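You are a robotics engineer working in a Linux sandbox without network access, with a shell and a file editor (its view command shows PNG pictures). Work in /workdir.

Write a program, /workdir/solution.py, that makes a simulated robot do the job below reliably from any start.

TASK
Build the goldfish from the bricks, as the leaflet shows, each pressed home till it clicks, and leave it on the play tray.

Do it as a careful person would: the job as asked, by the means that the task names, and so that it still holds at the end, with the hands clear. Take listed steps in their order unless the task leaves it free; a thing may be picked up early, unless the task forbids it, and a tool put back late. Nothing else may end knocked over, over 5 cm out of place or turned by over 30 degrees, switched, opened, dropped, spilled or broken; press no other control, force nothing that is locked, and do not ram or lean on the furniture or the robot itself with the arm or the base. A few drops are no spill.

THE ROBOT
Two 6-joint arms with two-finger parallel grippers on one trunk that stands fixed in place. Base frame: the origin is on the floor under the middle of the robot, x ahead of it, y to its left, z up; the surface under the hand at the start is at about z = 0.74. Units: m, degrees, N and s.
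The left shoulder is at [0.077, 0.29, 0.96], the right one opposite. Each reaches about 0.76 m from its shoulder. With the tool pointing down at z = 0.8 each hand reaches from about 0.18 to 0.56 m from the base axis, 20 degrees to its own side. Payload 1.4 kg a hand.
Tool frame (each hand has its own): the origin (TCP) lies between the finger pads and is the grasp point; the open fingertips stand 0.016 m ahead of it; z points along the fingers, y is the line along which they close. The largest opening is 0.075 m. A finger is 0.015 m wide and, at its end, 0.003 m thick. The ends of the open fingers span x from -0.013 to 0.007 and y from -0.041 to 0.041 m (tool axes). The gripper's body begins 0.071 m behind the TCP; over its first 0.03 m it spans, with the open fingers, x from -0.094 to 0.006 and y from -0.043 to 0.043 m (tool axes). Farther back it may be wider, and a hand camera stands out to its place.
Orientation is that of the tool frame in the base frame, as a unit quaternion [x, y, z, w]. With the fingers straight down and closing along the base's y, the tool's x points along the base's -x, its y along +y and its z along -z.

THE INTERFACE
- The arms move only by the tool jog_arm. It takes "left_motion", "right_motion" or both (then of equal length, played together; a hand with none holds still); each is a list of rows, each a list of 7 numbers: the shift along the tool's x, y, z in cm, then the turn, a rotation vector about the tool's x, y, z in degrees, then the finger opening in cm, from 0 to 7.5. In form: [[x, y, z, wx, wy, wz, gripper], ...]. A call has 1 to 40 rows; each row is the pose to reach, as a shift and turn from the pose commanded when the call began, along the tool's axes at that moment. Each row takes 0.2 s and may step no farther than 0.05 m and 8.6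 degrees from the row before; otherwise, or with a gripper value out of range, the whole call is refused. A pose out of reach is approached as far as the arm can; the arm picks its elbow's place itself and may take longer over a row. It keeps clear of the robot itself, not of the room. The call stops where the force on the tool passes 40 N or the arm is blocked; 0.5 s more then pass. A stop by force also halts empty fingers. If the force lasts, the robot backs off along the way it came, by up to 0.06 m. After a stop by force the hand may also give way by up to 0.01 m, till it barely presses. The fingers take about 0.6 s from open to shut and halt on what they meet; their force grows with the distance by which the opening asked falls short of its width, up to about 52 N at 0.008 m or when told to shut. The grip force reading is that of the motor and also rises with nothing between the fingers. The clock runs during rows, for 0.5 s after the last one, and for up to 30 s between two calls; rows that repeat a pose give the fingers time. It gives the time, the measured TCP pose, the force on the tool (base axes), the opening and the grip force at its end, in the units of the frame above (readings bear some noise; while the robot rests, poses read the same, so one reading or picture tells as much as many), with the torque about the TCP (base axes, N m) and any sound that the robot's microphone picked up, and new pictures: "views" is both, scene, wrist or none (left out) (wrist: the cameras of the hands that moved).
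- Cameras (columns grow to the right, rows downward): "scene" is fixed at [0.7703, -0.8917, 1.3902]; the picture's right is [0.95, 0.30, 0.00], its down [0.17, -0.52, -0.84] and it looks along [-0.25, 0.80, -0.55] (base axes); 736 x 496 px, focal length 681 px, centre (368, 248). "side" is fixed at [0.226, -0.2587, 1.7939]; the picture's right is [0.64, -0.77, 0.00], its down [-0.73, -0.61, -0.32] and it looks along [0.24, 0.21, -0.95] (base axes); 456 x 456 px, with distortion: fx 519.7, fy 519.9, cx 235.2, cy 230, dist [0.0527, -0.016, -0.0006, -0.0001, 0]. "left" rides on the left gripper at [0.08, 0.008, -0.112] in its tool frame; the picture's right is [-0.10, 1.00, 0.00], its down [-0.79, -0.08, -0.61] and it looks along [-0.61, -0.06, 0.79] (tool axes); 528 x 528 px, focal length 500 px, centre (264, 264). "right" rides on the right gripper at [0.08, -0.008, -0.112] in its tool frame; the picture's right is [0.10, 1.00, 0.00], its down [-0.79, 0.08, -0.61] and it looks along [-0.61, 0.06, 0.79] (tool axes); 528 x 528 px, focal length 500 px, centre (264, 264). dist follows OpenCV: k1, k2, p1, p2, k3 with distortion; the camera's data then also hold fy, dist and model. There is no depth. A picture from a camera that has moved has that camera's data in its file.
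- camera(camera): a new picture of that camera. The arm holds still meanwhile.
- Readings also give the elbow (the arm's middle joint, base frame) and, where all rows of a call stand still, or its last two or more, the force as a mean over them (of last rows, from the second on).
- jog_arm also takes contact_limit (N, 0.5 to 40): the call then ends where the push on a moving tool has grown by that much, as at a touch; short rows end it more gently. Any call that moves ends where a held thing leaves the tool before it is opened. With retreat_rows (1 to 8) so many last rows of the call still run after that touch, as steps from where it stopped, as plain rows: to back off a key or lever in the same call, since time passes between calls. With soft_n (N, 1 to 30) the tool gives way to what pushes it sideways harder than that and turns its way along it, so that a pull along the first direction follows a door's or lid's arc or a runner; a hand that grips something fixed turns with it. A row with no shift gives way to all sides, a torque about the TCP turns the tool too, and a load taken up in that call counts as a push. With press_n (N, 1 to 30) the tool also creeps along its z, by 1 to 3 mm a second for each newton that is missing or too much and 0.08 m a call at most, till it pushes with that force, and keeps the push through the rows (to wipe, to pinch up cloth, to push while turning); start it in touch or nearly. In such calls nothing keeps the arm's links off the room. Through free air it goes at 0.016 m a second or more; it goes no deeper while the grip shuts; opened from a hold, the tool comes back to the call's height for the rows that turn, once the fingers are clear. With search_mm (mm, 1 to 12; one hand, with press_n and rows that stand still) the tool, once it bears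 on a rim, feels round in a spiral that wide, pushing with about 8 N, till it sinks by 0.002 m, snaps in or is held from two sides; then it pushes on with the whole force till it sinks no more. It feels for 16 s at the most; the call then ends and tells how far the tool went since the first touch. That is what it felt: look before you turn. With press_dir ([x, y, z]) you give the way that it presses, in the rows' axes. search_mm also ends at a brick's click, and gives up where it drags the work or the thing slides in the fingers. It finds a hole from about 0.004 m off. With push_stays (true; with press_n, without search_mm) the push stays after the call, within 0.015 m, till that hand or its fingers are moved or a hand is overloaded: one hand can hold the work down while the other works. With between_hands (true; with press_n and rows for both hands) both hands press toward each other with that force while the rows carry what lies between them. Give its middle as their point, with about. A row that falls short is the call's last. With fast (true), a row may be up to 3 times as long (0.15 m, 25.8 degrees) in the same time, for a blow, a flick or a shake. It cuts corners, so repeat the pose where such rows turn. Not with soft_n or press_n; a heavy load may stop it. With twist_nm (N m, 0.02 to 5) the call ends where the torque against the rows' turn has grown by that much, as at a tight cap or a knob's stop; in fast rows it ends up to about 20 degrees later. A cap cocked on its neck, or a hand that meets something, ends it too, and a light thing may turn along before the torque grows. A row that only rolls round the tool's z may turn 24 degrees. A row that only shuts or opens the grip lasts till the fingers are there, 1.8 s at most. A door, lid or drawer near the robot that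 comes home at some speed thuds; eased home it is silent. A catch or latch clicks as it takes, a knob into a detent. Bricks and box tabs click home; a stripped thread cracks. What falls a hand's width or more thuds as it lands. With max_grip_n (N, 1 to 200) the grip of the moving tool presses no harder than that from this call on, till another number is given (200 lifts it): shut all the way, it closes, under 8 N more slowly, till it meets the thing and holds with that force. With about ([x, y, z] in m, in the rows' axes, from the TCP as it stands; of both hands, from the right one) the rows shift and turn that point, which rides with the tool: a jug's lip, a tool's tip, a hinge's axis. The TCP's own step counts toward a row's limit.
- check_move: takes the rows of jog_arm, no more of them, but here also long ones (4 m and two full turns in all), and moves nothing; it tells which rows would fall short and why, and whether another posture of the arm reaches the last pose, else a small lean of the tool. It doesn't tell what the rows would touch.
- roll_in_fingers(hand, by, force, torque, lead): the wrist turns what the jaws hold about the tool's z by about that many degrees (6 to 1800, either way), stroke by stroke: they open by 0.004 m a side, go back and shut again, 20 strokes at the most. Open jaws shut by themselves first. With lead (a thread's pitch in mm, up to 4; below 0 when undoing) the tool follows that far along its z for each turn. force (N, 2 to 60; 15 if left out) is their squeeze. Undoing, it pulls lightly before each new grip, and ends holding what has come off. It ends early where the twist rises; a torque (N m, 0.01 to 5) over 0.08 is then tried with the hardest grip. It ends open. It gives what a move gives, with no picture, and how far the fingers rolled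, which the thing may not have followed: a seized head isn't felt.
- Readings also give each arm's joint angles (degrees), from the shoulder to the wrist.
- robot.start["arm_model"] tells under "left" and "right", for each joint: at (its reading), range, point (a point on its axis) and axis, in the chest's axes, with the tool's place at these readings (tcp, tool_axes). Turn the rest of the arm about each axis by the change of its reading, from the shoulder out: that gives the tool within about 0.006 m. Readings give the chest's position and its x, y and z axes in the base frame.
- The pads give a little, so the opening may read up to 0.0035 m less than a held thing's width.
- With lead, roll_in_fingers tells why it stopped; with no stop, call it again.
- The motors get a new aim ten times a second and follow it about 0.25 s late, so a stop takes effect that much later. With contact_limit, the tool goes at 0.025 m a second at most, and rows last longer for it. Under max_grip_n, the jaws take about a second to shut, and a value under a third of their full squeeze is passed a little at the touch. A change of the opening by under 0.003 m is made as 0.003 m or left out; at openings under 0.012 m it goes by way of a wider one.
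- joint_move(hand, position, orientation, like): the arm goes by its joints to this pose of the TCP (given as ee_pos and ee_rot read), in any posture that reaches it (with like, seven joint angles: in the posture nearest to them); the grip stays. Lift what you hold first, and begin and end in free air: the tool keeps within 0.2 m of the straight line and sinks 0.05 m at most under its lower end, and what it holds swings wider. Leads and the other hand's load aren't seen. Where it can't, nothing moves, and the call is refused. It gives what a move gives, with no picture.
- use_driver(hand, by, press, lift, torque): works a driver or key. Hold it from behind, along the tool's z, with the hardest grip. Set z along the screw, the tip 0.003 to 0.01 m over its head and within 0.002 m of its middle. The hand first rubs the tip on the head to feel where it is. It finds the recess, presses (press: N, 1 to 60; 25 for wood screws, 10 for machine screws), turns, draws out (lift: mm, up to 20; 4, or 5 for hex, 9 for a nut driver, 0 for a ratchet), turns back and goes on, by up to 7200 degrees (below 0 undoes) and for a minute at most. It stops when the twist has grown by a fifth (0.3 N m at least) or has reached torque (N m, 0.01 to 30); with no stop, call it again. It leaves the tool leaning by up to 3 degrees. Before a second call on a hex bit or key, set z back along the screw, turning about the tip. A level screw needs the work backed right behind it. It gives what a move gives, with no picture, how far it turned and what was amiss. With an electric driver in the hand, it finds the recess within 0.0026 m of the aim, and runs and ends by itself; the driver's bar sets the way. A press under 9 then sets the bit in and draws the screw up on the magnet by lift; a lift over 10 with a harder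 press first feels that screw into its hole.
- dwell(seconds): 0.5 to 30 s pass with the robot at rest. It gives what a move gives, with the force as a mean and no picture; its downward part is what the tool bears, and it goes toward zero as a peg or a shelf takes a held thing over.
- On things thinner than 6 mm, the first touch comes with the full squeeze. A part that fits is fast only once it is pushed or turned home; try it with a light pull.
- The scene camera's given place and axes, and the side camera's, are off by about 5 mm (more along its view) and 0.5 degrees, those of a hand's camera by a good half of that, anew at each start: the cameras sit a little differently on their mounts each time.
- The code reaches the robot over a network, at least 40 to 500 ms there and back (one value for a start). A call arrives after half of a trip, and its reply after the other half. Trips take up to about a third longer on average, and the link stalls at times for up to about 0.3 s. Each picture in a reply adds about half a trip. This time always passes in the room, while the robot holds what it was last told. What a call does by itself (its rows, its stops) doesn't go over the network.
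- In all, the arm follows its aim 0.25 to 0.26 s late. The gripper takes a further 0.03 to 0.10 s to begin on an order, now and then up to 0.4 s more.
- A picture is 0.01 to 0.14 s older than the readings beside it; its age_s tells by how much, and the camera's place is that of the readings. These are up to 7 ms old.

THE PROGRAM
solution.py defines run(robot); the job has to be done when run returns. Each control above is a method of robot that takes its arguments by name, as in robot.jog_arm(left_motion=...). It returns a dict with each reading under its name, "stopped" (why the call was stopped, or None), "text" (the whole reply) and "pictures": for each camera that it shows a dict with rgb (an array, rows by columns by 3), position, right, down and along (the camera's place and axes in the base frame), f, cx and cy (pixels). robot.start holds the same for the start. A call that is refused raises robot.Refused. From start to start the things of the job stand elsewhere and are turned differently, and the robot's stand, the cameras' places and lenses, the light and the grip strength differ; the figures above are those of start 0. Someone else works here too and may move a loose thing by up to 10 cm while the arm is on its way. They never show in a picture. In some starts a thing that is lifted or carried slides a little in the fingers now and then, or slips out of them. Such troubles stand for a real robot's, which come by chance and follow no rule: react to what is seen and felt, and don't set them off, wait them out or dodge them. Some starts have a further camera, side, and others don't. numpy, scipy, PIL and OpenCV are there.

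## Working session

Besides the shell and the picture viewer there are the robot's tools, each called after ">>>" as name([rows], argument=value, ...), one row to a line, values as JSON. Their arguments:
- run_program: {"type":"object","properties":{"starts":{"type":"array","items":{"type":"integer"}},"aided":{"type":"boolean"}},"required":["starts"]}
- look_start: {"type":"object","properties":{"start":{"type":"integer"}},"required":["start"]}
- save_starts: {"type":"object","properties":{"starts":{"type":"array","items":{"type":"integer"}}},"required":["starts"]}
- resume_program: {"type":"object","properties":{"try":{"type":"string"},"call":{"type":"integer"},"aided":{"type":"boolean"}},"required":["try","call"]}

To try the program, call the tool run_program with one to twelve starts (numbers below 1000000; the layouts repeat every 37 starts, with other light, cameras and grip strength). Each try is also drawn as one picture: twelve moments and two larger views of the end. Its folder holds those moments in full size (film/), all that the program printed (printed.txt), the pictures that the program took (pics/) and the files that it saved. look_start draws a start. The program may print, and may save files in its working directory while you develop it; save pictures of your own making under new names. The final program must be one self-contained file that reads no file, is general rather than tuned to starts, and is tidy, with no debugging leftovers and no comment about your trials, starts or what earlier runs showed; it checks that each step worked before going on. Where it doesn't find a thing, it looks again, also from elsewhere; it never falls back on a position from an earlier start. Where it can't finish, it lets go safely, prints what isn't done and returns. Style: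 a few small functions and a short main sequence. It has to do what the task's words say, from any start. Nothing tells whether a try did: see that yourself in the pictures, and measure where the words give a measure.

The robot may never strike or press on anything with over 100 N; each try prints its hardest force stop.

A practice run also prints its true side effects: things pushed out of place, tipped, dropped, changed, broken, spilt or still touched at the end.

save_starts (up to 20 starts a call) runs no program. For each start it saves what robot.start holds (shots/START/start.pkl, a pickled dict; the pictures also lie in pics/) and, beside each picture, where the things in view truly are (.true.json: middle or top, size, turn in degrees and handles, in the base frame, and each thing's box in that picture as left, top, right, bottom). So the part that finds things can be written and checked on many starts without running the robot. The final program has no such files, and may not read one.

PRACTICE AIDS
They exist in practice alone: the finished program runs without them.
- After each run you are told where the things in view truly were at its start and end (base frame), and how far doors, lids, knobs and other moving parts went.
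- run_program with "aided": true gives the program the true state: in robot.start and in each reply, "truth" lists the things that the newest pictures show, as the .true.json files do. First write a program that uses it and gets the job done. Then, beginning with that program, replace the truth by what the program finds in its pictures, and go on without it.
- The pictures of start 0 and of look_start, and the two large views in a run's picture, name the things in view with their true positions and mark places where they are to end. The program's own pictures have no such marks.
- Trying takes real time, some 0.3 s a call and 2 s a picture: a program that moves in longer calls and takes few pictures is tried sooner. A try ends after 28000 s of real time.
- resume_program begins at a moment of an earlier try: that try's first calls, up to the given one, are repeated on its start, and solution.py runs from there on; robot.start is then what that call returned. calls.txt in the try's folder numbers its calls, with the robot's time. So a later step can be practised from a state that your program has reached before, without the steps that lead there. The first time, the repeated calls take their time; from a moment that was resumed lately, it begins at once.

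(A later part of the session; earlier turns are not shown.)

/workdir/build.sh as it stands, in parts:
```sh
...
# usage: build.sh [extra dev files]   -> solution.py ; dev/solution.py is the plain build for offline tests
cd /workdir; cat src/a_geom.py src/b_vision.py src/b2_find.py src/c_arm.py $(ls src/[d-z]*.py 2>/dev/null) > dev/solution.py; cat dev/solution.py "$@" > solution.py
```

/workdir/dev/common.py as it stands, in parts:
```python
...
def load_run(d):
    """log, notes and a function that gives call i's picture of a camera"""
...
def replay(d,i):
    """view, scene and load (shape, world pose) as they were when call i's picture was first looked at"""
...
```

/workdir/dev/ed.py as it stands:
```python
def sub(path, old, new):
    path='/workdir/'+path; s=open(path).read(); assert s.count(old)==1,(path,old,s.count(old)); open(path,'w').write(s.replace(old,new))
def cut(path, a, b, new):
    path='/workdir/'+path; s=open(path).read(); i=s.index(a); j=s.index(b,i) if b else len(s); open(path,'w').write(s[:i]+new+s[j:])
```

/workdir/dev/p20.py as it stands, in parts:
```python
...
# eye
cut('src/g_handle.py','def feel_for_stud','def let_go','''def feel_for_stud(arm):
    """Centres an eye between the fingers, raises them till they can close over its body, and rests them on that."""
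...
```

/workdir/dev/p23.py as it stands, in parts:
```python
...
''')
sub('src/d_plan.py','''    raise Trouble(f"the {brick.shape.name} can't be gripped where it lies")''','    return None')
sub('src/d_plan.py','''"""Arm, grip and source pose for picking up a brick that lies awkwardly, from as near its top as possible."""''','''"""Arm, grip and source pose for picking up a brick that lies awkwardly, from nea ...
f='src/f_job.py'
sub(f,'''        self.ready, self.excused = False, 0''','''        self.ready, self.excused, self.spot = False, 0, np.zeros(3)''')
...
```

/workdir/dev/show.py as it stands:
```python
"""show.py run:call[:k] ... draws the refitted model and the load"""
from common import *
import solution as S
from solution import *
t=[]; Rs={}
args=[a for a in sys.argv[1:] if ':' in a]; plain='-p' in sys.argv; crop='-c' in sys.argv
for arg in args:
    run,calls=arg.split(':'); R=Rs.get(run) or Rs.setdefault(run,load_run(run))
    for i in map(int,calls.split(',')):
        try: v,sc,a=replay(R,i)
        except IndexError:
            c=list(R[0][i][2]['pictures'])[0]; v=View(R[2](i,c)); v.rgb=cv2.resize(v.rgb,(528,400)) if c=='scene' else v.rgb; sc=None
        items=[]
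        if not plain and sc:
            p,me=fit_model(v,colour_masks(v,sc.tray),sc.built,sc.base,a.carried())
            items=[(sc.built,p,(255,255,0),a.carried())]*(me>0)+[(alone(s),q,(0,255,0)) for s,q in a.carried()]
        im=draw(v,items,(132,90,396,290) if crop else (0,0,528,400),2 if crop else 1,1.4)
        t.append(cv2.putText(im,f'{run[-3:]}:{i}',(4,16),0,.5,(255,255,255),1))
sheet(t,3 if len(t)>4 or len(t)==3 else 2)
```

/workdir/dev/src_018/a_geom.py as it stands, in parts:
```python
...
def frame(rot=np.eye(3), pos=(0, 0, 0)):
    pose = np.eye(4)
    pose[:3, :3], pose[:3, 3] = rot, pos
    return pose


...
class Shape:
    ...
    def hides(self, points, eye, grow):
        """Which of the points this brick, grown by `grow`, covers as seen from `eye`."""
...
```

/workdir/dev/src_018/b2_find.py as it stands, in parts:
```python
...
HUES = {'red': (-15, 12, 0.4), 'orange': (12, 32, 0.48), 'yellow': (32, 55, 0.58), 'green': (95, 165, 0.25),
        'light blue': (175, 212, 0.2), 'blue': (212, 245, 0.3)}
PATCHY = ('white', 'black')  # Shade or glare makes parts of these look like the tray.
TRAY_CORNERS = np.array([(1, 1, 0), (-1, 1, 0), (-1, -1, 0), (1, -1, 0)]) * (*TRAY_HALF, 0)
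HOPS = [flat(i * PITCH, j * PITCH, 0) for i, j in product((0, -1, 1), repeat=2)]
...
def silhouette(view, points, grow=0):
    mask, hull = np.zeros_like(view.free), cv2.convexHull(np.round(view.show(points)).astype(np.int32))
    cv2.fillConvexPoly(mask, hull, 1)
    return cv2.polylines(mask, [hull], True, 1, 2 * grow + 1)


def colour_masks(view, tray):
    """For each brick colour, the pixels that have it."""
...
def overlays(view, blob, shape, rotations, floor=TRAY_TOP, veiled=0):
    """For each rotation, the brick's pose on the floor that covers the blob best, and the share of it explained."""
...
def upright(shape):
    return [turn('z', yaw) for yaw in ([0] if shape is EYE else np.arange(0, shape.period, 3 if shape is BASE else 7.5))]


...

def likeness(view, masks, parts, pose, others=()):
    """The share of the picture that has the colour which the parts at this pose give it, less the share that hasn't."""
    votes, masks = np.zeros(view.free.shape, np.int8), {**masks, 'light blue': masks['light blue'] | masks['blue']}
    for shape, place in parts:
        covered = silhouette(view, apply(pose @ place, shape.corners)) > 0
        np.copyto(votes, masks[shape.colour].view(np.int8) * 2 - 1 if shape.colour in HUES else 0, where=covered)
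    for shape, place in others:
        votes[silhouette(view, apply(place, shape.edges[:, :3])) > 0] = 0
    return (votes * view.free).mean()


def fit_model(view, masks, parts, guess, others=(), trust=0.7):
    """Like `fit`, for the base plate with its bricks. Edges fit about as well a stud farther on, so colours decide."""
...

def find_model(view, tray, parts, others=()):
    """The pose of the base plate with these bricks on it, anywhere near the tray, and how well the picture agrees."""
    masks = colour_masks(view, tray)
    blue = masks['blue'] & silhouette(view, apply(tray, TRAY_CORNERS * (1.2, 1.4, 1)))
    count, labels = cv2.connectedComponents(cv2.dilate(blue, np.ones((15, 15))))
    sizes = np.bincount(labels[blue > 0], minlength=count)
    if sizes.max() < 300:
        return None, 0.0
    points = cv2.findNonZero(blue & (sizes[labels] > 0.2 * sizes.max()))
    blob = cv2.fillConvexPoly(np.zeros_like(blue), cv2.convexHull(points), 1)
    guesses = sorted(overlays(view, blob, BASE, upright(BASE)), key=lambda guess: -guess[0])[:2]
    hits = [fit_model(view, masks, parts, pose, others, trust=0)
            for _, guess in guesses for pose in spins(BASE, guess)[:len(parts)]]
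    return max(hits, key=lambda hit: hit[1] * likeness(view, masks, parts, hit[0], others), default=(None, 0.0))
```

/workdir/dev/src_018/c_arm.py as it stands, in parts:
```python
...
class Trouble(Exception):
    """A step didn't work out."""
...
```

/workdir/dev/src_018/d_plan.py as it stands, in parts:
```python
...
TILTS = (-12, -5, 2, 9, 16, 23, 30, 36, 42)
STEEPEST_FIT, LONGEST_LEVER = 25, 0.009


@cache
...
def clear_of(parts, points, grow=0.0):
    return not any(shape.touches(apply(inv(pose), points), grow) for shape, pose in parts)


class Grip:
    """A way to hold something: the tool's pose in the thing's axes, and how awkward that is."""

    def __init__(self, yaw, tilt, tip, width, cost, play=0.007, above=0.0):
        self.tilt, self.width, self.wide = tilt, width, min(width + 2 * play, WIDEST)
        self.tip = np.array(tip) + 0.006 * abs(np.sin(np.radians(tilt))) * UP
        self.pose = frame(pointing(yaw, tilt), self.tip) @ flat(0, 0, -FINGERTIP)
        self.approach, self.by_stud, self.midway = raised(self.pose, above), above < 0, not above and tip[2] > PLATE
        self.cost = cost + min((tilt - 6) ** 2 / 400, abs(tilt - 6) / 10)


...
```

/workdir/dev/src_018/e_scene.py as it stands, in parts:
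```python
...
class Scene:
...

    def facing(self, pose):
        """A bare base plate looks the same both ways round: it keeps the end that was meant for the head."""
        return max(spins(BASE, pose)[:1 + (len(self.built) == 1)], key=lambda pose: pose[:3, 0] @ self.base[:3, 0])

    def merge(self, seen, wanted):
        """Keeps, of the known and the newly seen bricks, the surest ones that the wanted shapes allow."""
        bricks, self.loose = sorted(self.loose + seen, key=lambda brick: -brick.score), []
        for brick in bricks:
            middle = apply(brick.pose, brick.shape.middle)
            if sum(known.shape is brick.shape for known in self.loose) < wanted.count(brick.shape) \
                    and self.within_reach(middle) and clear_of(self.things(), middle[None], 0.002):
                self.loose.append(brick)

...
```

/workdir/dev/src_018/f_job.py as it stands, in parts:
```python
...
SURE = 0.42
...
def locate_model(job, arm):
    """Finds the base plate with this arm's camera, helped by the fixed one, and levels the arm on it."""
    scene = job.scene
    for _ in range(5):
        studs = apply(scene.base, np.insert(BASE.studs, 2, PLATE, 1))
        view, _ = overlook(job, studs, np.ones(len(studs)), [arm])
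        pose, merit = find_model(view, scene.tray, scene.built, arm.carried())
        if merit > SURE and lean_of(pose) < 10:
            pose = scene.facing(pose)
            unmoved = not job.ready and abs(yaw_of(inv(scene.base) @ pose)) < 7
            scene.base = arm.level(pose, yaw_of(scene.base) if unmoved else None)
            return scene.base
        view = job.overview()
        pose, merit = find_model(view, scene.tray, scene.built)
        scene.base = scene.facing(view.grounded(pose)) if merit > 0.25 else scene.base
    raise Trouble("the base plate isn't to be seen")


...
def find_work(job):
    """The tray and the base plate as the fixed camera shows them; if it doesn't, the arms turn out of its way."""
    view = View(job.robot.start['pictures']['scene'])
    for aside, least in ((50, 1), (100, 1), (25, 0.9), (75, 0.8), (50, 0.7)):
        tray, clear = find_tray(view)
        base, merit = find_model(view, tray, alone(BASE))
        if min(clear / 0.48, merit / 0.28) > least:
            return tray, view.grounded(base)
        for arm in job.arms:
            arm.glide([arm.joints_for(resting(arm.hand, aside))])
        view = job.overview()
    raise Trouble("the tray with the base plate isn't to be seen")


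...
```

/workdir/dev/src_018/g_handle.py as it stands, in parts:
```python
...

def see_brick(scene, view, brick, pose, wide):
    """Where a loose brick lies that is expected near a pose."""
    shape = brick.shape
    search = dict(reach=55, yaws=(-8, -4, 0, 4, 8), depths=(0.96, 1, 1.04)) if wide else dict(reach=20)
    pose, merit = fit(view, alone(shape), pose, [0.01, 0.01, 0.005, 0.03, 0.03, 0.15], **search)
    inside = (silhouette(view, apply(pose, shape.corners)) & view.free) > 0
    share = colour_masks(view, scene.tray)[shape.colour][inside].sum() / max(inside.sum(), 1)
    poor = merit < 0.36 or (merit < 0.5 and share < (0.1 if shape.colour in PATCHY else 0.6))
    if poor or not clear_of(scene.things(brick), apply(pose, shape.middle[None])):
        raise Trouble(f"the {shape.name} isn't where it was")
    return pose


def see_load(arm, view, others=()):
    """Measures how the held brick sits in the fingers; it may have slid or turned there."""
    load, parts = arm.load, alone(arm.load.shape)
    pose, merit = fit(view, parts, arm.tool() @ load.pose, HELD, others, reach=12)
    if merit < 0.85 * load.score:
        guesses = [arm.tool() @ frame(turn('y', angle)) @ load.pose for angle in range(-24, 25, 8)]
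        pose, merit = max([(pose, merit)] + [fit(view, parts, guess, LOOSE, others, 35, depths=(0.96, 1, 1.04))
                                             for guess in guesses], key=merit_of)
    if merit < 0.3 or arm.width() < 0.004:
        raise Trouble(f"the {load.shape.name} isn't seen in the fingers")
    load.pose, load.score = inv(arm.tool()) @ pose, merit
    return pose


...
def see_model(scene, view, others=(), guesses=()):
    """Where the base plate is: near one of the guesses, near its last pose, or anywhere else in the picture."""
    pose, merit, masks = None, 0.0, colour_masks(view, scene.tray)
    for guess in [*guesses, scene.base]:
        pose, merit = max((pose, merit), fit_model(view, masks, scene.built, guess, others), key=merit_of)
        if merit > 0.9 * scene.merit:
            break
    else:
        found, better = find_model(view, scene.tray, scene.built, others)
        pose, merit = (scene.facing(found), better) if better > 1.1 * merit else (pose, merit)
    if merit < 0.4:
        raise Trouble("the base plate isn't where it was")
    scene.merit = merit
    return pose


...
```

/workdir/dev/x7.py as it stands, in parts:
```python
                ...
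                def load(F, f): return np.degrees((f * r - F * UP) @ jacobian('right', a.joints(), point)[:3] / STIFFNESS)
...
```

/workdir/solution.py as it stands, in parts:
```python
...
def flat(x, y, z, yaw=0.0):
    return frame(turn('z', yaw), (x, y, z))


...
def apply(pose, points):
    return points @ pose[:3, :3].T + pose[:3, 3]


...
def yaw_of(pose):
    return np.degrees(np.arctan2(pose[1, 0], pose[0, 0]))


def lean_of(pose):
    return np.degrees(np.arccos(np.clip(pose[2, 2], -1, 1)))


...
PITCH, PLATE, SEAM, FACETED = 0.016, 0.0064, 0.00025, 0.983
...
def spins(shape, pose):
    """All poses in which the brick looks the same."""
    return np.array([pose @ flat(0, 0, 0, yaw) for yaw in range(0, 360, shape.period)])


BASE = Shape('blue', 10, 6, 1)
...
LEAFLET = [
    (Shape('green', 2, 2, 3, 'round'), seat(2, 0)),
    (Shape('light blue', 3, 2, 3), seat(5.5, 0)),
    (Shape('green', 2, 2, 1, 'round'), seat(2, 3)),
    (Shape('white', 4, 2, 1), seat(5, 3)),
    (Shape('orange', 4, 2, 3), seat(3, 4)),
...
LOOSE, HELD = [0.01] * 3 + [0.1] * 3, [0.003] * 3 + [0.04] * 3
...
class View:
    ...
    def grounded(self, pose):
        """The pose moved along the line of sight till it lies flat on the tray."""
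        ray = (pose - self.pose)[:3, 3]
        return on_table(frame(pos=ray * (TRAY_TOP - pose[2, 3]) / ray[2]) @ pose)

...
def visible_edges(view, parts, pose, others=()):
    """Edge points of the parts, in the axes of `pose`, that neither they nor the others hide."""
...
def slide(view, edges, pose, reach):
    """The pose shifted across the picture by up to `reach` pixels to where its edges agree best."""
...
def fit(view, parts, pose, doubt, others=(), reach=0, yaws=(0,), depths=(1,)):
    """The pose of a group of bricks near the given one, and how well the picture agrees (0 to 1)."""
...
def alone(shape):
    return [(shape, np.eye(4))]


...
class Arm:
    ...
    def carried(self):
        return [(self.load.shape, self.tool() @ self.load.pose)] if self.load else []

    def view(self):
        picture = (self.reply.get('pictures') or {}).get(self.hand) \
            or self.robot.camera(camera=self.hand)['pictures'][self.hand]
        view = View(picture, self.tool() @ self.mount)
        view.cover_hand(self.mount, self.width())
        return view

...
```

```bash
cd /workdir/dev && cat > p24.py <<'E'
from ed import *
# --- finding the model
sub('src/b2_find.py','''    votes, masks = np.zeros(view.free.shape, np.int8), {**masks, 'light blue': masks['light blue'] | masks['blue']}
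    for shape, place in parts:
        covered = silhouette(view, apply(pose @ place, shape.corners)) > 0
        np.copyto(votes, masks[shape.colour].view(np.int8) * 2 - 1 if shape.colour in HUES else 0, where=covered)
''','''    votes, neutral = np.zeros(view.free.shape, np.int8), 1 - np.max([masks[colour] for colour in HUES], axis=0)
    masks = {**masks, **dict.fromkeys(PATCHY, neutral), 'light blue': masks['light blue'] | masks['blue']}
    for shape, place in parts:
        covered = silhouette(view, apply(pose @ place, shape.corners)) > 0
        np.copyto(votes, masks[shape.colour].view(np.int8) * 2 - 1, where=covered)
''')
cut('src/b2_find.py','def find_model(',None,'''def cast_about(view, parts, guess, others):
    """The pose of the model that fits best within about a stud and some degrees of the guess."""
    edges, thirds = visible_edges(view, parts, guess, others), np.array([-1, 0, 1]) * PITCH / 3
    starts = [slide(view, edges, guess @ flat(*change), 24)
              for change in product(thirds, thirds, (-0.004, 0, 0.004), (-2, 0, 2))]
    hits = [fit(view, parts, start, LOOSE, others, 6) for start, _ in sorted(starts, key=merit_of)[-5:]]
    return max(hits, key=merit_of)[0]


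def blue_places(view, masks, tray):
    """The poses at which the base plate would best cover the blue that shows on the tray."""
    blue = masks['blue'] & silhouette(view, apply(tray, TRAY_CORNERS * (1.2, 1.4, 1)))
    count, labels = cv2.connectedComponents(cv2.dilate(blue, np.ones((15, 15))))
    sizes = np.bincount(labels[blue > 0], minlength=count)
    if sizes.max() < 300:
        return []
    points = cv2.findNonZero(blue & (sizes[labels] > 0.2 * sizes.max()))
    blob = cv2.fillConvexPoly(np.zeros_like(blue), cv2.convexHull(points), 1)
    return [pose for _, pose in sorted(overlays(view, blob, BASE, upright(BASE)), key=lambda guess: -guess[0])[:2]]


def find_model(view, tray, parts, last, others=()):
    """Like `fit_model`, but the model may stand anywhere on the tray, facing roughly as it last did."""
    masks = colour_masks(view, tray)
    guesses = [max(spins(BASE, place), key=lambda pose: pose[:3, 0] @ last[:3, 0])
               for place in blue_places(view, masks, tray)]
    hits = [fit_model(view, masks, parts, guess, others, trust=0) for guess in guesses]
    hits.append(fit_model(view, masks, parts, cast_about(view, parts, last, others), others, trust=0.2))
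    return max(hits, key=lambda hit: hit[1] * likeness(view, masks, parts, hit[0], others))
''')
cut('src/e_scene.py','    def facing(','    def merge(','')
sub('src/f_job.py','''        pose, merit = find_model(view, scene.tray, scene.built, arm.carried())
        if merit > SURE and lean_of(pose) < 10:
            pose = scene.facing(pose)
''','''        pose, merit = find_model(view, scene.tray, scene.built, scene.base, arm.carried())
        if merit > SURE and lean_of(pose) < 10:
''')
sub('src/f_job.py','''        pose, merit = find_model(view, scene.tray, scene.built)
        scene.base = scene.facing(view.grounded(pose)) if merit > 0.25 else scene.base''','''        pose, merit = find_model(view, scene.tray, scene.built, scene.base)
        scene.base = view.grounded(pose) if merit > 0.25 else scene.base''')
sub('src/f_job.py','find_model(view, tray, alone(BASE))','find_model(view, tray, alone(BASE), tray)')
sub('src/g_handle.py','''        found, better = find_model(view, scene.tray, scene.built, others)
        pose, merit = (scene.facing(found), better) if better > 1.1 * merit else (pose, merit)''','''        found, better = find_model(view, scene.tray, scene.built, [*guesses, scene.base][0], others)
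        pose, merit = (found, better) if better > 1.1 * merit else (pose, merit)''')
E
python p24.py; cd ..; ./build.sh dev/tap.py dev/trace.py dev/short.py; cd dev; cat > e50.py <<'E'
from common import *
from solution import *
def xy(p): return np.r_[p[:3, 3] * 1000, yaw_of(p), lean_of(p)].round(1)
for run,calls in (('018_start480',(176,177,178,179,180,192,193,194,198,210,222,234,246)),('018_start448',(268,270,273,276,319,322,323,324,327,333)),('018_start464',(339,)),('018_start457',(78,79,80,81)),('018_start462',(30,31,32,33))):
    R=load_run(run)
    for i in calls:
        try: v,sc,a=replay(R,i)
        except IndexError: continue
        t=time.time(); m0=sc.merit
        try: p=see_model(sc,v,a.carried())
        except Trouble as e: print(run,i,e); continue
        masks=colour_masks(v,sc.tray); here,*b=(likeness(v,masks,sc.built,p@h,a.carried()) for h in HOPS)
        print(run,i,xy(sc.base),xy(p),round(m0,2),round(sc.merit,2),'lead %.3f'%(here-max(b)),'t %.1f'%(time.time()-t))
E
timeout 500 python e50.py
```

```text
018_start480 176 [482.2   0.2 743.5  91.6   0.2] [486.8   1.1 741.1  91.6   0.5] 0.62 0.62 lead 0.000 t 0.2
018_start480 177 [482.2   0.2 743.5  91.6   0.2] [490.1  -1.6 740.9  91.1   0.5] 0.62 0.62 lead 0.000 t 0.2
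018_start480 178 [482.2   0.2 743.5  91.6   0.2] [490.3  -0.6 740.6  91.1   0.6] 0.62 0.6 lead 0.010 t 0.2
018_start480 179 [482.2   0.2 743.5  91.6   0.2] [478.2   2.4 743.4  92.    0.1] 0.6 0.62 lead 0.017 t 0.2
018_start480 180 [478.3   2.3 744.   92.    0. ] [490.2  -1.9 742.   91.1   0.5] 0.62 0.63 lead 0.001 t 1.7
018_start480 192 [495.   -3.  744.   90.8   0. ] [484.4   3.5 748.4  91.7   0.9] 0.63 0.6 lead 0.001 t 1.6
018_start480 193 [495.   -3.  744.   90.8   0. ] [488.8   1.2 748.7  91.1   0.7] 0.6 0.59 lead 0.001 t 1.5
018_start480 194 [495.   -3.  744.   90.8   0. ] [489.    2.1 748.6  91.1   0.8] 0.59 0.56 lead 0.006 t 0.3
018_start480 198 [495.   -3.  744.   90.8   0. ] [493.3 -15.2 737.1  90.8   2.2] 0.56 0.61 lead 0.046 t 0.3
018_start480 210 [494.2 -13.1 744.   90.9   0. ] [486.4   5.4 750.   91.7   2.8] 0.56 0.58 lead 0.012 t 1.7
018_start480 222 [494.5 -10.  744.   90.8   0. ] [487.5   5.1 750.8  91.5   2.6] 0.56 0.58 lead 0.004 t 1.7
018_start480 234 [494.8  -9.8 744.   90.7   0. ] [485.2   5.5 751.7  91.7   2.4] 0.56 0.58 lead 0.005 t 1.7
018_start480 246 [494.4  -9.9 744.   90.8   0. ] [486.9   4.7 751.5  91.6   2.5] 0.56 0.58 lead 0.006 t 1.7
018_start448 268 [444.8  -5.9 744.   92.6   0. ] [447.1 -12.4 740.3  91.8   0.4] 0.57 0.57 lead 0.026 t 0.9
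018_start448 270 [444.8  -5.9 744.   92.6   0. ] [441.1  -0.3 732.6  92.    3.3] 0.57 0.52 lead 0.068 t 0.4
018_start448 276 [448.2 -21.6 744.   92.    0. ] [446.1  -1.1 733.   92.1   2.6] 0.57 0.53 lead 0.056 t 0.4
018_start448 319 [446.4  -3.7 743.9  92.9   0.3] [446.8  -2.4 745.4  92.8   0.1] 0.48 0.44 lead 0.017 t 0.2
018_start448 322 [445.1  -2.8 743.9  92.7   0.2] [446.   -3.3 745.4  92.7   0.1] 0.47 0.44 lead 0.021 t 0.2
018_start448 323 [446.   -3.3 745.4  92.7   0.1] [443.   -2.8 742.6  92.6   0.4] 0.44 0.44 lead 0.021 t 0.2
018_start448 324 [446.   -3.3 745.4  92.7   0.1] [446.3  -6.9 737.2  92.    1.2] 0.44 0.47 lead 0.034 t 0.9
018_start448 327 [446.   -3.3 745.4  92.7   0.1] [444.3  -5.4 743.6  92.5   1.2] 0.44 0.46 lead 0.030 t 0.8
018_start448 333 [444.1 -11.2 744.   92.    0. ] [447.4  -4.1 745.9  92.2   1.2] 0.51 0.41 lead 0.071 t 0.9
018_start464 339 [479.7 -68.2 744.   71.9   0. ] [468.4 -63.1 743.3  73.7   0.5] 0.53 0.59 lead 0.125 t 0.9
018_start457 78 [481.2 -30.9 745.1  94.9   0. ] [479.  -28.1 743.8  95.1   0.6] 0.61 0.72 lead 0.001 t 0.2
018_start457 79 [481.2 -30.9 745.1  94.9   0. ] [481.1 -26.1 744.8  95.2   0.7] 0.72 0.73 lead 0.001 t 0.2
018_start457 80 [481.2 -30.9 745.1  94.9   0. ] [480.9 -26.5 745.4  95.2   0.8] 0.73 0.73 lead 0.004 t 0.2
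018_start457 81 [481.2 -30.9 745.1  94.9   0. ] [479.6 -28.6 744.6  95.1   0.3] 0.73 0.69 lead 0.012 t 0.2
018_start462 30 [504.9  43.9 743.9 121.7   1.4] [499.4  39.9 745.3 121.2   0.7] 0.67 0.65 lead 0.010 t 0.1
018_start462 31 [504.9  43.9 743.9 121.7   1.4] [499.2  40.2 745.3 121.3   0.7] 0.65 0.68 lead 0.007 t 0.2
018_start462 32 [504.9  43.9 743.9 121.7   1.4] [498.8  41.  744.5 121.2   0.7] 0.68 0.67 lead 0.006 t 0.2
018_start462 33 [504.9  43.9 743.9 121.7   1.4] [500.2  41.7 747.  121.5   1.2] 0.67 0.71 lead 0.011 t 0.1
```

```bash
cd /workdir/dev && sed -i 's/p,me=fit_model(v,colour_masks(v,sc.tray),sc.built,sc.base,a.carried())/p,me=fit_model(v,colour_masks(v,sc.tray),sc.built,sc.base,a.carried()); p,me=max((p,me*1.1),find_model(v,sc.tray,sc.built,sc.base,a.carried()),key=merit_of)/' show.py && python show.py 018_start480:176,179,180,222 018_start448:323,333
```

```text
(no output)
```

View /workdir/dev/v.png

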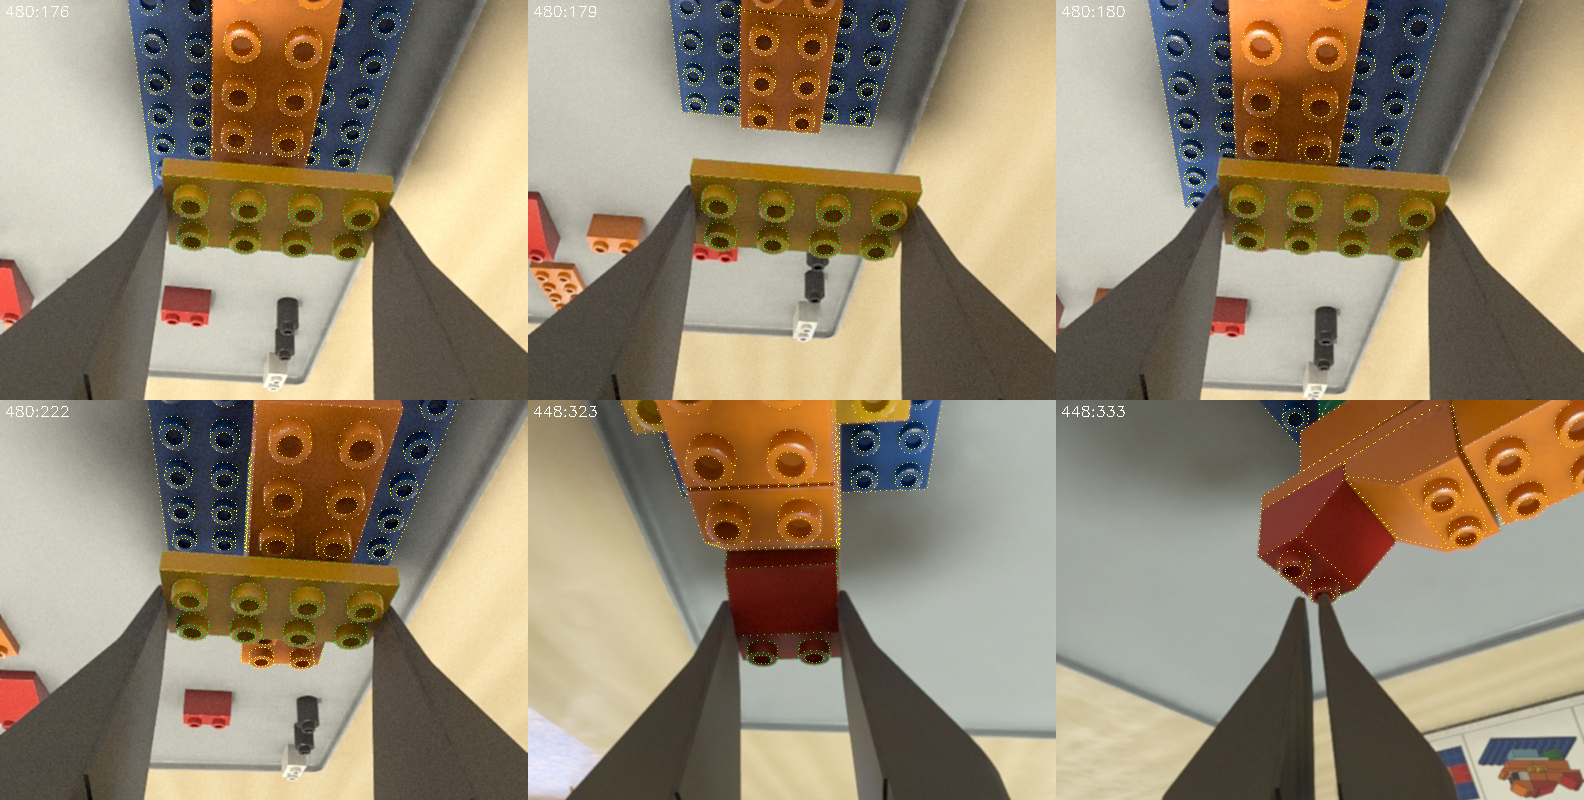

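```bash
cd /workdir/dev && cat > e51.py <<'E'
from common import *
from solution import *
out=[]; n=0
for d in sorted(glob.glob('/workdir/runs/'+sys.argv[1]+'*')):
    log,notes=pickle.load(open(d+'/log.pkl','rb')); L=[l.split() for l in open(d+'/trace.txt') if len(l.split())>1]
    V={}
    for x in notes:
        if x[1]=='view': V.setdefault(x[0],x[2])
    for k,w in enumerate(L):
        if w[1] in('finish','__init_'):
            i=int(w[0]); h=[int(x[0]) for x in L[:k] if x[1]=='held'][-1]; n+=1
            if i-h>2 and i+1 in V:
                p=LEAFLET[len(V[i]['built'])][1]; a,b=V[i]['base'],V[i+1]['base']
                e=a[:3,:3].T@((b@p)-(a@p))[:3,3]*1000
                out.append(f"{d[-3:]}:{i} s{len(V[i]['built'])+1} n{i-h-1} {e[:2].round(1)}")
print(n,len(out)); print(' | '.join(out))
E
python e51.py 01[78]
```

```text
316 60
t29:47 s2 n3 [-3.5  1.7] | t29:87 s4 n2 [-2.6  1.2] | t29:122 s5 n3 [-3.2  2.1] | t29:155 s7 n3 [1.5 1.8] | 408:63 s2 n3 [-2.2 -0.6] | 408:131 s5 n3 [-3.3 -0.2] | 408:166 s7 n2 [-2.7  1.1] | 408:244 s10 n2 [-3.1 -4.3] | 409:52 s2 n4 [1.5 0.8] | 409:159 s7 n4 [-4.3  1.4] | 409:283 s12 n20 [0. 0.] | 412:134 s7 n2 [-3.1  1.2] | 413:60 s2 n4 [2.4 1.1] | 413:174 s4 n2 [-3.2 -1.2] | 413:218 s4 n46 [0. 0.] | 413:289 s7 n4 [2.9 2.5] | 413:536 s16 n2 [-3.  -1.8] | 415:120 s7 n2 [-2.  -1.9] | 420:105 s5 n4 [ 2.6 -2. ] | 420:123 s6 n3 [4.1 1.9] | 420:141 s7 n3 [4.  1.7] | 425:52 s2 n4 [2.1 1.5] | 425:155 s7 n2 [-3.1  1.9] | 425:231 s11 n2 [-3.7  0.6] | 446:43 s2 n2 [-3.8  0. ] | 446:86 s4 n2 [-3.2 -0.7] | 446:124 s5 n2 [-3.6 -0.5] | 446:184 s7 n2 [-2.8 -0.1] | 448:77 s4 n3 [-0.8 -0.5] | 448:116 s5 n4 [-4.8 -2.2] | 448:135 s6 n3 [3.  2.7] | 448:155 s7 n2 [3.1 2.2] | 449:45 s2 n4 [ 2.2 -0.8] | 449:193 s7 n2 [-3.2 -0.4] | 450:54 s2 n4 [2.1 1.5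] | 450:88 s4 n4 [2.1 2. ] | 450:153 s7 n4 [-1.5  2.2] | 457:96 s4 n3 [-2.9  2.6] | 457:113 s5 n4 [ 2.3 -2.7] | 457:133 s6 n3 [3.9 1.6] | 457:150 s7 n3 [3.8 1.8] | 462:69 s2 n4 [2.5 0.4] | 462:116 s4 n4 [ 1.1 -3.7] | 464:81 s4 n4 [ 2.5 -1. ] | 464:130 s6 n3 [ 3.1 -0.8] | 464:146 s7 n2 [2.6 0.7] | 465:72 s4 n4 [ 1.2 -2.2] | 465:132 s6 n3 [2.3 0.1] | 465:149 s7 n2 [2.3 0.3] | 468:94 s4 n4 [1.1 0.9] | 468:140 s6 n3 [1.1 0.8] | 475:128 s4 n4 [ 2.  -1.1] | 475:186 s7 n2 [-2.6  0.7] | 479:48 s2 n3 [-5.2  2.7] | 479:81 s4 n3 [-5.4  2.5] | 479:97 s5 n3 [-5.   3.1] | 479:115 s6 n3 [1.8 1.5] | 479:137 s7 n3 [1.9 1.3] | 480:110 s4 n2 [-1.3  2.1] | 480:157 s6 n4 [-1.1 -4.1]
```

```bash
cd /workdir/dev && cat > p25.py <<'E'
from ed import *
sub('src/b2_find.py','''    hits.append(fit_model(view, masks, parts, cast_about(view, parts, last, others), others, trust=0.2))
    return max(hits, key=lambda hit: hit[1] * likeness(view, masks, parts, hit[0], others))
''','''    near = fit_model(view, masks, parts, cast_about(view, parts, last, others), others, trust=0.2)
    return max([near, *hits],
               key=lambda hit: (hit[1] + 0.04 * (hit is near)) * likeness(view, masks, parts, hit[0], others))
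''')
sub('src/b2_find.py','''def likeness(view, masks, parts, pose, others=()):
    """The share of the picture that has the colour which the parts at this pose give it, less the share that hasn't."""
''','''def likeness(view, masks, parts, pose, others=(), fuss=1):
    """The share of the picture that has the colour which the parts give it, less `fuss` times the share that hasn't."""
''')
sub('src/b2_find.py','masks[shape.colour].view(np.int8) * 2 - 1, where','masks[shape.colour].view(np.int8) * (1 + fuss) - fuss, where')
sub('src/g_handle.py','''    if merit < 0.4:
''','''    if merit < SURE and (merit < 0.34 or likeness(view, masks, scene.built, pose, others, fuss=5) <= 0):
''')
cut('src/g_handle.py','def see_brick(','def see_load(','''def see_brick(scene, view, brick, pose, wide):
    """Where a loose brick lies that is expected near a pose, in plain view or partly behind other things."""
    shape, masks, things = brick.shape, colour_masks(view, scene.tray), scene.things(brick)
    search = dict(reach=55, yaws=(-8, -4, 0, 4, 8), depths=(0.96, 1, 1.04)) if wide else dict(reach=20)
    around = [(other, frame(pos=(pose - brick.pose)[:3, 3]) @ place) for other, place in things]
    for others in ([], around):
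        seen, merit = fit(view, alone(shape), pose, [0.01, 0.01, 0.005, 0.03, 0.03, 0.15], others, **search)
        least = 0.36 if likeness(view, masks, alone(shape), seen, others) > 0 else 1 if others else 0.5
        if merit > least and clear_of(things, apply(seen, shape.middle[None])):
            return seen
    if not wide and hidden_share(around, shape, pose, view.pose[None, :3, 3]) > 0.4:
        return pose
    raise Trouble(f"the {shape.name} isn't where it was")


''')
sub('src/d_plan.py','''class Grip:
''','''def hidden_share(things, shape, pose, cameras):
    """For each camera position, how much of a brick the things hide."""
    spots = apply(pose, shape.middle + shape.extent * list(product((-0.7, 0.7), (-0.7, 0.7), [0.3])))
    return np.mean([np.any([other.hides(apply(inv(place), cameras), apply(inv(place), spot), 0.002)
                            for other, place in things], axis=0) for spot in spots], axis=0)


def blindness(scene, brick, pose, tools):
    """For each tool pose, the cost of not seeing all of the brick from there."""
    cameras = (tools @ CAMERA)[..., :3].reshape(-1, 3)
    return 12 * hidden_share(scene.things(brick), brick.shape, pose, cameras).reshape(tools.shape[:-2]) ** 2


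class Grip:
''')
sub('src/d_plan.py','''STEEPEST_FIT, LONGEST_LEVER = 25, 0.009
''','''STEEPEST_FIT, LONGEST_LEVER = 25, 0.009
CAMERA = np.array([0.08, 0, -0.112, 1])
''')
E
python p25.py; grep -n "cost" ../src/[f-z]*.py | cut -c1-170; cat e13.py e30.py
```

```text
../src/f_job.py:36:                seat_costs(arm, pair[1], self.scene.base).min() for arm in self.arms))
../src/g_handle.py:153:    for cost, target in places[:30]:
../src/g_handle.py:154:        route = cost < now - 4 and plate_route(scene, target)
../src/z_main.py:14:    brick = min(bricks, key=lambda brick: (not brick.astray(), direct_costs(scene, step, brick.pose).min()))
../src/z_main.py:20:            step.costs[step.grips.index(grip)] += 0.5
../src/z_main.py:40:        if min(seat_costs(arm, step, job.scene.base).min() for arm in job.arms) > 6:
from common import *
from solution import *
SH={s.name:s for s,_ in LEAFLET}
class Rob: start=start(0)
rng=np.random.default_rng(0)
def job_of(s):
    job=Job(Rob); T=truth(s); t=T['play tray']; tray=flat(*t['top'],t['yaw']); b=T[BASE.name]
    for a in job.arms: a.error=Rotation.from_rotvec(rng.normal(0,2,3),degrees=True).as_matrix(); a.offset=rng.normal(0,.004,3)
    sc=job.scene=Scene(job.arms,flat(*t['top'],wrap(t['yaw']+90,180)-90),flat(*b['centre'][:2],TRAY_TOP,b['yaw']))
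    true=[(SH[n],flat(*t['centre'][:2],TRAY_TOP,t['yaw'])) for n,t in T.items() if n in SH]+[(SH['red 2x3 sloped brick'],tray@flat(-.177,.086,0)),(EYE,tray@flat(-.18,-.108,0)),(ORANGE_SLOPE,tray@flat(-.185,.023,0))]
    sc.loose=[Brick(a,p@flat(0,0,0,180*rng.integers(2))) for a,p in true]
    return job
if __name__=='__main__':
  if len(sys.argv)<2:
    t0=time.time(); steps=Job(Rob).steps; print(time.time()-t0)
    for st in steps: print(st.shape.name,len(st.studs),st.centre*1000,st.ways.tolist(),len(st.grips),sorted({(round(yaw_of(g.pose@flat(0,0,0,90))-90)%360) for g in st.grips}),'tight',sum(not st.suits(g.pose,g.width,.002) for g in st.grips),st.costs.min().round(1))
  for s in map(int,sys.argv[1:]):
    job=job_of(s); sc=job.scene; t0=time.time(); w=workload(sc,job.steps); b0=sc.base
    stay=min((b0@flat(0,0,0,y) for y in (0,180)),key=w)
    best=min((p@flat(0,0,0,y) for p in sc.plate_places() for y in (0,180)),key=lambda p:w(p)+60*norm((p-b0)[:2,3])); t1=time.time()
    sc.base=stay if w(stay)<w(best)+60*norm((best-b0)[:2,3])+4 else best
    out=''
    while job.left_to_do():
        st=job.next_step()
        b=min((b for b in sc.loose if b.shape is st.shape),key=lambda b:direct_costs(sc,st,b.pose).min()); r=direct_route(sc,st,b,b.pose)
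        if r: a,g,_=r; out+=f' {a.hand[0]}{g.tilt}'
        else:
            r,stop=detour(sc,st,b)
            if r: a0,g0,_=r; a,g,_=direct_route(sc,st,b,stop); out+=f' [{a0.hand[0]}{g0.tilt}>{a.hand[0]}{g.tilt}]'
            else: out+=' FAIL'
        if r:
            c=seat_costs(a,st,sc.base)[st.grips.index(g)]
            out+=f'({c:.0f})'*int(c>3.5)+'s'*g.by_stud
        sc.loose.remove(b); sc.built=sc.built+[(st.shape,st.place)]
    print(s,'w',round(w(stay)),round(w(sc.base)),sc.base[:2,3],out,round(t1-t0),round(time.time()-t1),flush=True)
from common import *
from solution import *
from e13 import job_of
import solution as S
# planner helpers on synthetic scenes
for s in (0,6,13):
    job=job_of(s); sc=job.scene; w=workload(sc,job.steps)
    sc.base=min((p@flat(0,0,0,y) for p in sc.plate_places() for y in (0,180)),key=lambda p:w(p)+60*norm((p-sc.base)[:2,3]))
    out=''
    t0=time.time()
    for n,st in enumerate(job.steps):
        b=[b for b in sc.loose if b.shape is st.shape][0]
        res=''
        for rot in (turn('x',90),turn('y',90),turn('y',-90),turn('x',180)):
            old=b.pose; R=old[:3,:3]@rot; low=(b.shape.edges[:,:3]@R.T)[:,2].min()
            b.pose=frame(R,np.r_[old[:2,3]-(R@b.shape.middle)[:2],TRAY_TOP-low])
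            seq=''
            for k in range(4):
                try:
                    a,g,src=rescue_route(sc,b); sc.loose.remove(b); a.load=Brick(b.shape,inv(g.pose))
                    a.reply={**a.reply,a.hand+'_ee_pos':(src@g.pose)[:3,3]}
                    try: p=parking_place(sc,a)
                    finally: sc.loose.append(b); a.load=None
                    seq+=f'{lean_of(p):.0f}>'
                    if lean_of(p)<40: break
                    # falls to the nearest side
                    z=p[:3,2]; z2=unit(z*(1,1,0)); ax=np.cross(z,z2); R=Rotation.from_rotvec(ax/ (norm(ax)+1e-9)*np.arccos(np.clip(z@z2,-1,1))).as_matrix()@p[:3,:3]
                    low=(b.shape.edges[:,:3]@R.T)[:,2].min(); b.pose=frame(R,np.r_[p[:2,3],TRAY_TOP-low])
                except Trouble as e: seq+='X'+str(e)[-6:]; break
            res+=' | '+seq; b.pose=old
        sc.loose.remove(b); sc.built=sc.built+[(st.shape,st.place)]
        r=tamping_route(sc,st)
        print(s,n+1,st.shape.name[:22].ljust(22),'tamp',r and (r[0].hand[0],r[1].tilt),[int(bool(tamping_route(sc,x))) for x in job.steps[max(n-3,0):n]],res)
    print(time.time()-t0)
```

```bash
cd /workdir/dev && cat > e52.py <<'E'
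import glob,sys,re
for d in sorted(glob.glob('/workdir/runs/'+sys.argv[1]+'*')):
    L=[re.sub(r'\[ ','[',re.sub(' +',' ',l.strip())) for l in open(d+'/trace.txt') if len(l.split())>1]
    for k,l in enumerate(L):
        if l.split()[1]=='felt':
            s=[x for x in L[:k] if 'straddled' in x][-1]; rest=[]
            for x in L[k+1:]:
                if x.split()[1] in('DONE','TROUBLE'): break
                rest.append(x)
            ds=[x.split(' d ')[1].split()[0] for x in rest if ' d ' in x]
            print(d[-3:],s.split('straddled')[1][:20],'n',int(l.split()[0])-int(s.split()[0]),l.split()[2],[' '.join(x.split()[2:5]+x.split()[8:]) for x in rest if x.split()[1] in('load','held')][:5],'d',ds[-1:],'att',sum('attempt' in x for x in rest))
E
python e52.py 018
```

```text
446  [0.14 -0.53 2.19 -0 n 7 0.0129 ['[-0.26 0.18 -3.05 ] 0.74', '[1.26 0.35 -0.4 ] 0.74 0.0079', '[-0.46 -0.47 -1.1 ] 0.65'] d ['-0.17'] att 1
448  [-2.18 -1.82 3.61 - n 7 0.0128 ['[-4.92 2.99 -3.17 ] 0.51', '[-6.08 3.86 -0.4 ] 0.51 0.0077', '[2.52 -1.91 -4.2 ] 0.7'] d ['-4.41'] att 3
448  [-1.09 1.18 3.74 -0 n 7 0.013 ['[-0.16 -0.18 -4.7 0.65', '[2.23 -0.44 -0.4 0.65 0.0079', '[-0.02 0.6 -0.61 ] 0.54'] d ['-0.26'] att 1
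450  [1.24 1.69 1.94 -1. n 5 0.013 ['[2.64 0.49 -2.24 ] 0.74', '[4.29 0.57 -0.4 ] 0.74 0.0082', '[1.22 -0.15 0.7 0.58'] d ['0.28'] att 1
462  [0.84 1.5 3.66 1.38 n 7 0.0126 ['[0.19 1.96 -3.3 0.69', '[0.3 3.6 -0.4 0.69 0.0082', '[-0.19 -0.92 -2.05 ] 0.62'] d ['-0.77'] att 1
462  [0.58 1.86 4.21 -0. n 7 0.0126 ['[-0.85 3.56 -3.24 0.69', '[-0.72 5.13 -0.4 0.69 0.0082', '[0.36 -1.29 -2.77 0.64'] d ['-0.48'] att 1
464  [1.22 -2.57 2.49 0. n 7 0.013 ['[-1.57 -0.26 -5.6 0.65', '[-4.52 -0.06 -0.4 0.65 0.0079', '[1.73 0.21 -3.39 ] 0.6', '[1.14 -0.73 -2.48 ] 0.51', '[1.35 0.25 -2.8 ] 0.52'] d ['-1.43'] att 6
465  [3.53 0.11 3.18 0.9 n 7 0.0128 [] d [] att 0
465  [0.37 -0.56 2.03 1. n 5 0.0128 ['[2.46 0.01 -1.37 0.57', '[1.55 -0.04 -0.4 0.57 0.0079', '[0.23 0.21 -0.97 ] 0.48', '[0. -0.16 -0.47 0.46', '[-1.69 -0.2 0.73 0.5'] d ['0.0'] att 3
468  [0.86 -1.72 4.59 -1 n 7 0.0127 ['[0.88 -5.37 -1.18 0.67', '[0.93 -5.94 -0.4 0.67 0.0081'] d ['-0.31'] att 1
475  [-0.68 -1.96 4.95 - n 7 0.0148 [] d [] att 0
475  [-1.28 -2.09 1.83 - n 7 0.0129 ['[-1.21 -0.51 -3.62 0.51', '[-2.61 -0.29 -0.4 0.51 0.0082'] d ['0.11'] att 1
479  [-0.07 2.46 2.28 0. n 5 0.0129 ['[-1.62 0.89 -1.81 ] 0.76', '[-2.27 1.37 -0.4 ] 0.76 0.0081', '[-0.37 0.13 0.64 ] 0.65'] d ['0.02'] att 1
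479  [-0.59 1.3 2.34 -0. n 7 0.0129 ['[1.43 -0.09 -1.28 ] 0.76', '[1.93 -0.14 -0.4 ] 0.76 0.0081', '[-0.02 0.26 0.01 ] 0.64'] d ['-0.06'] att 1
```

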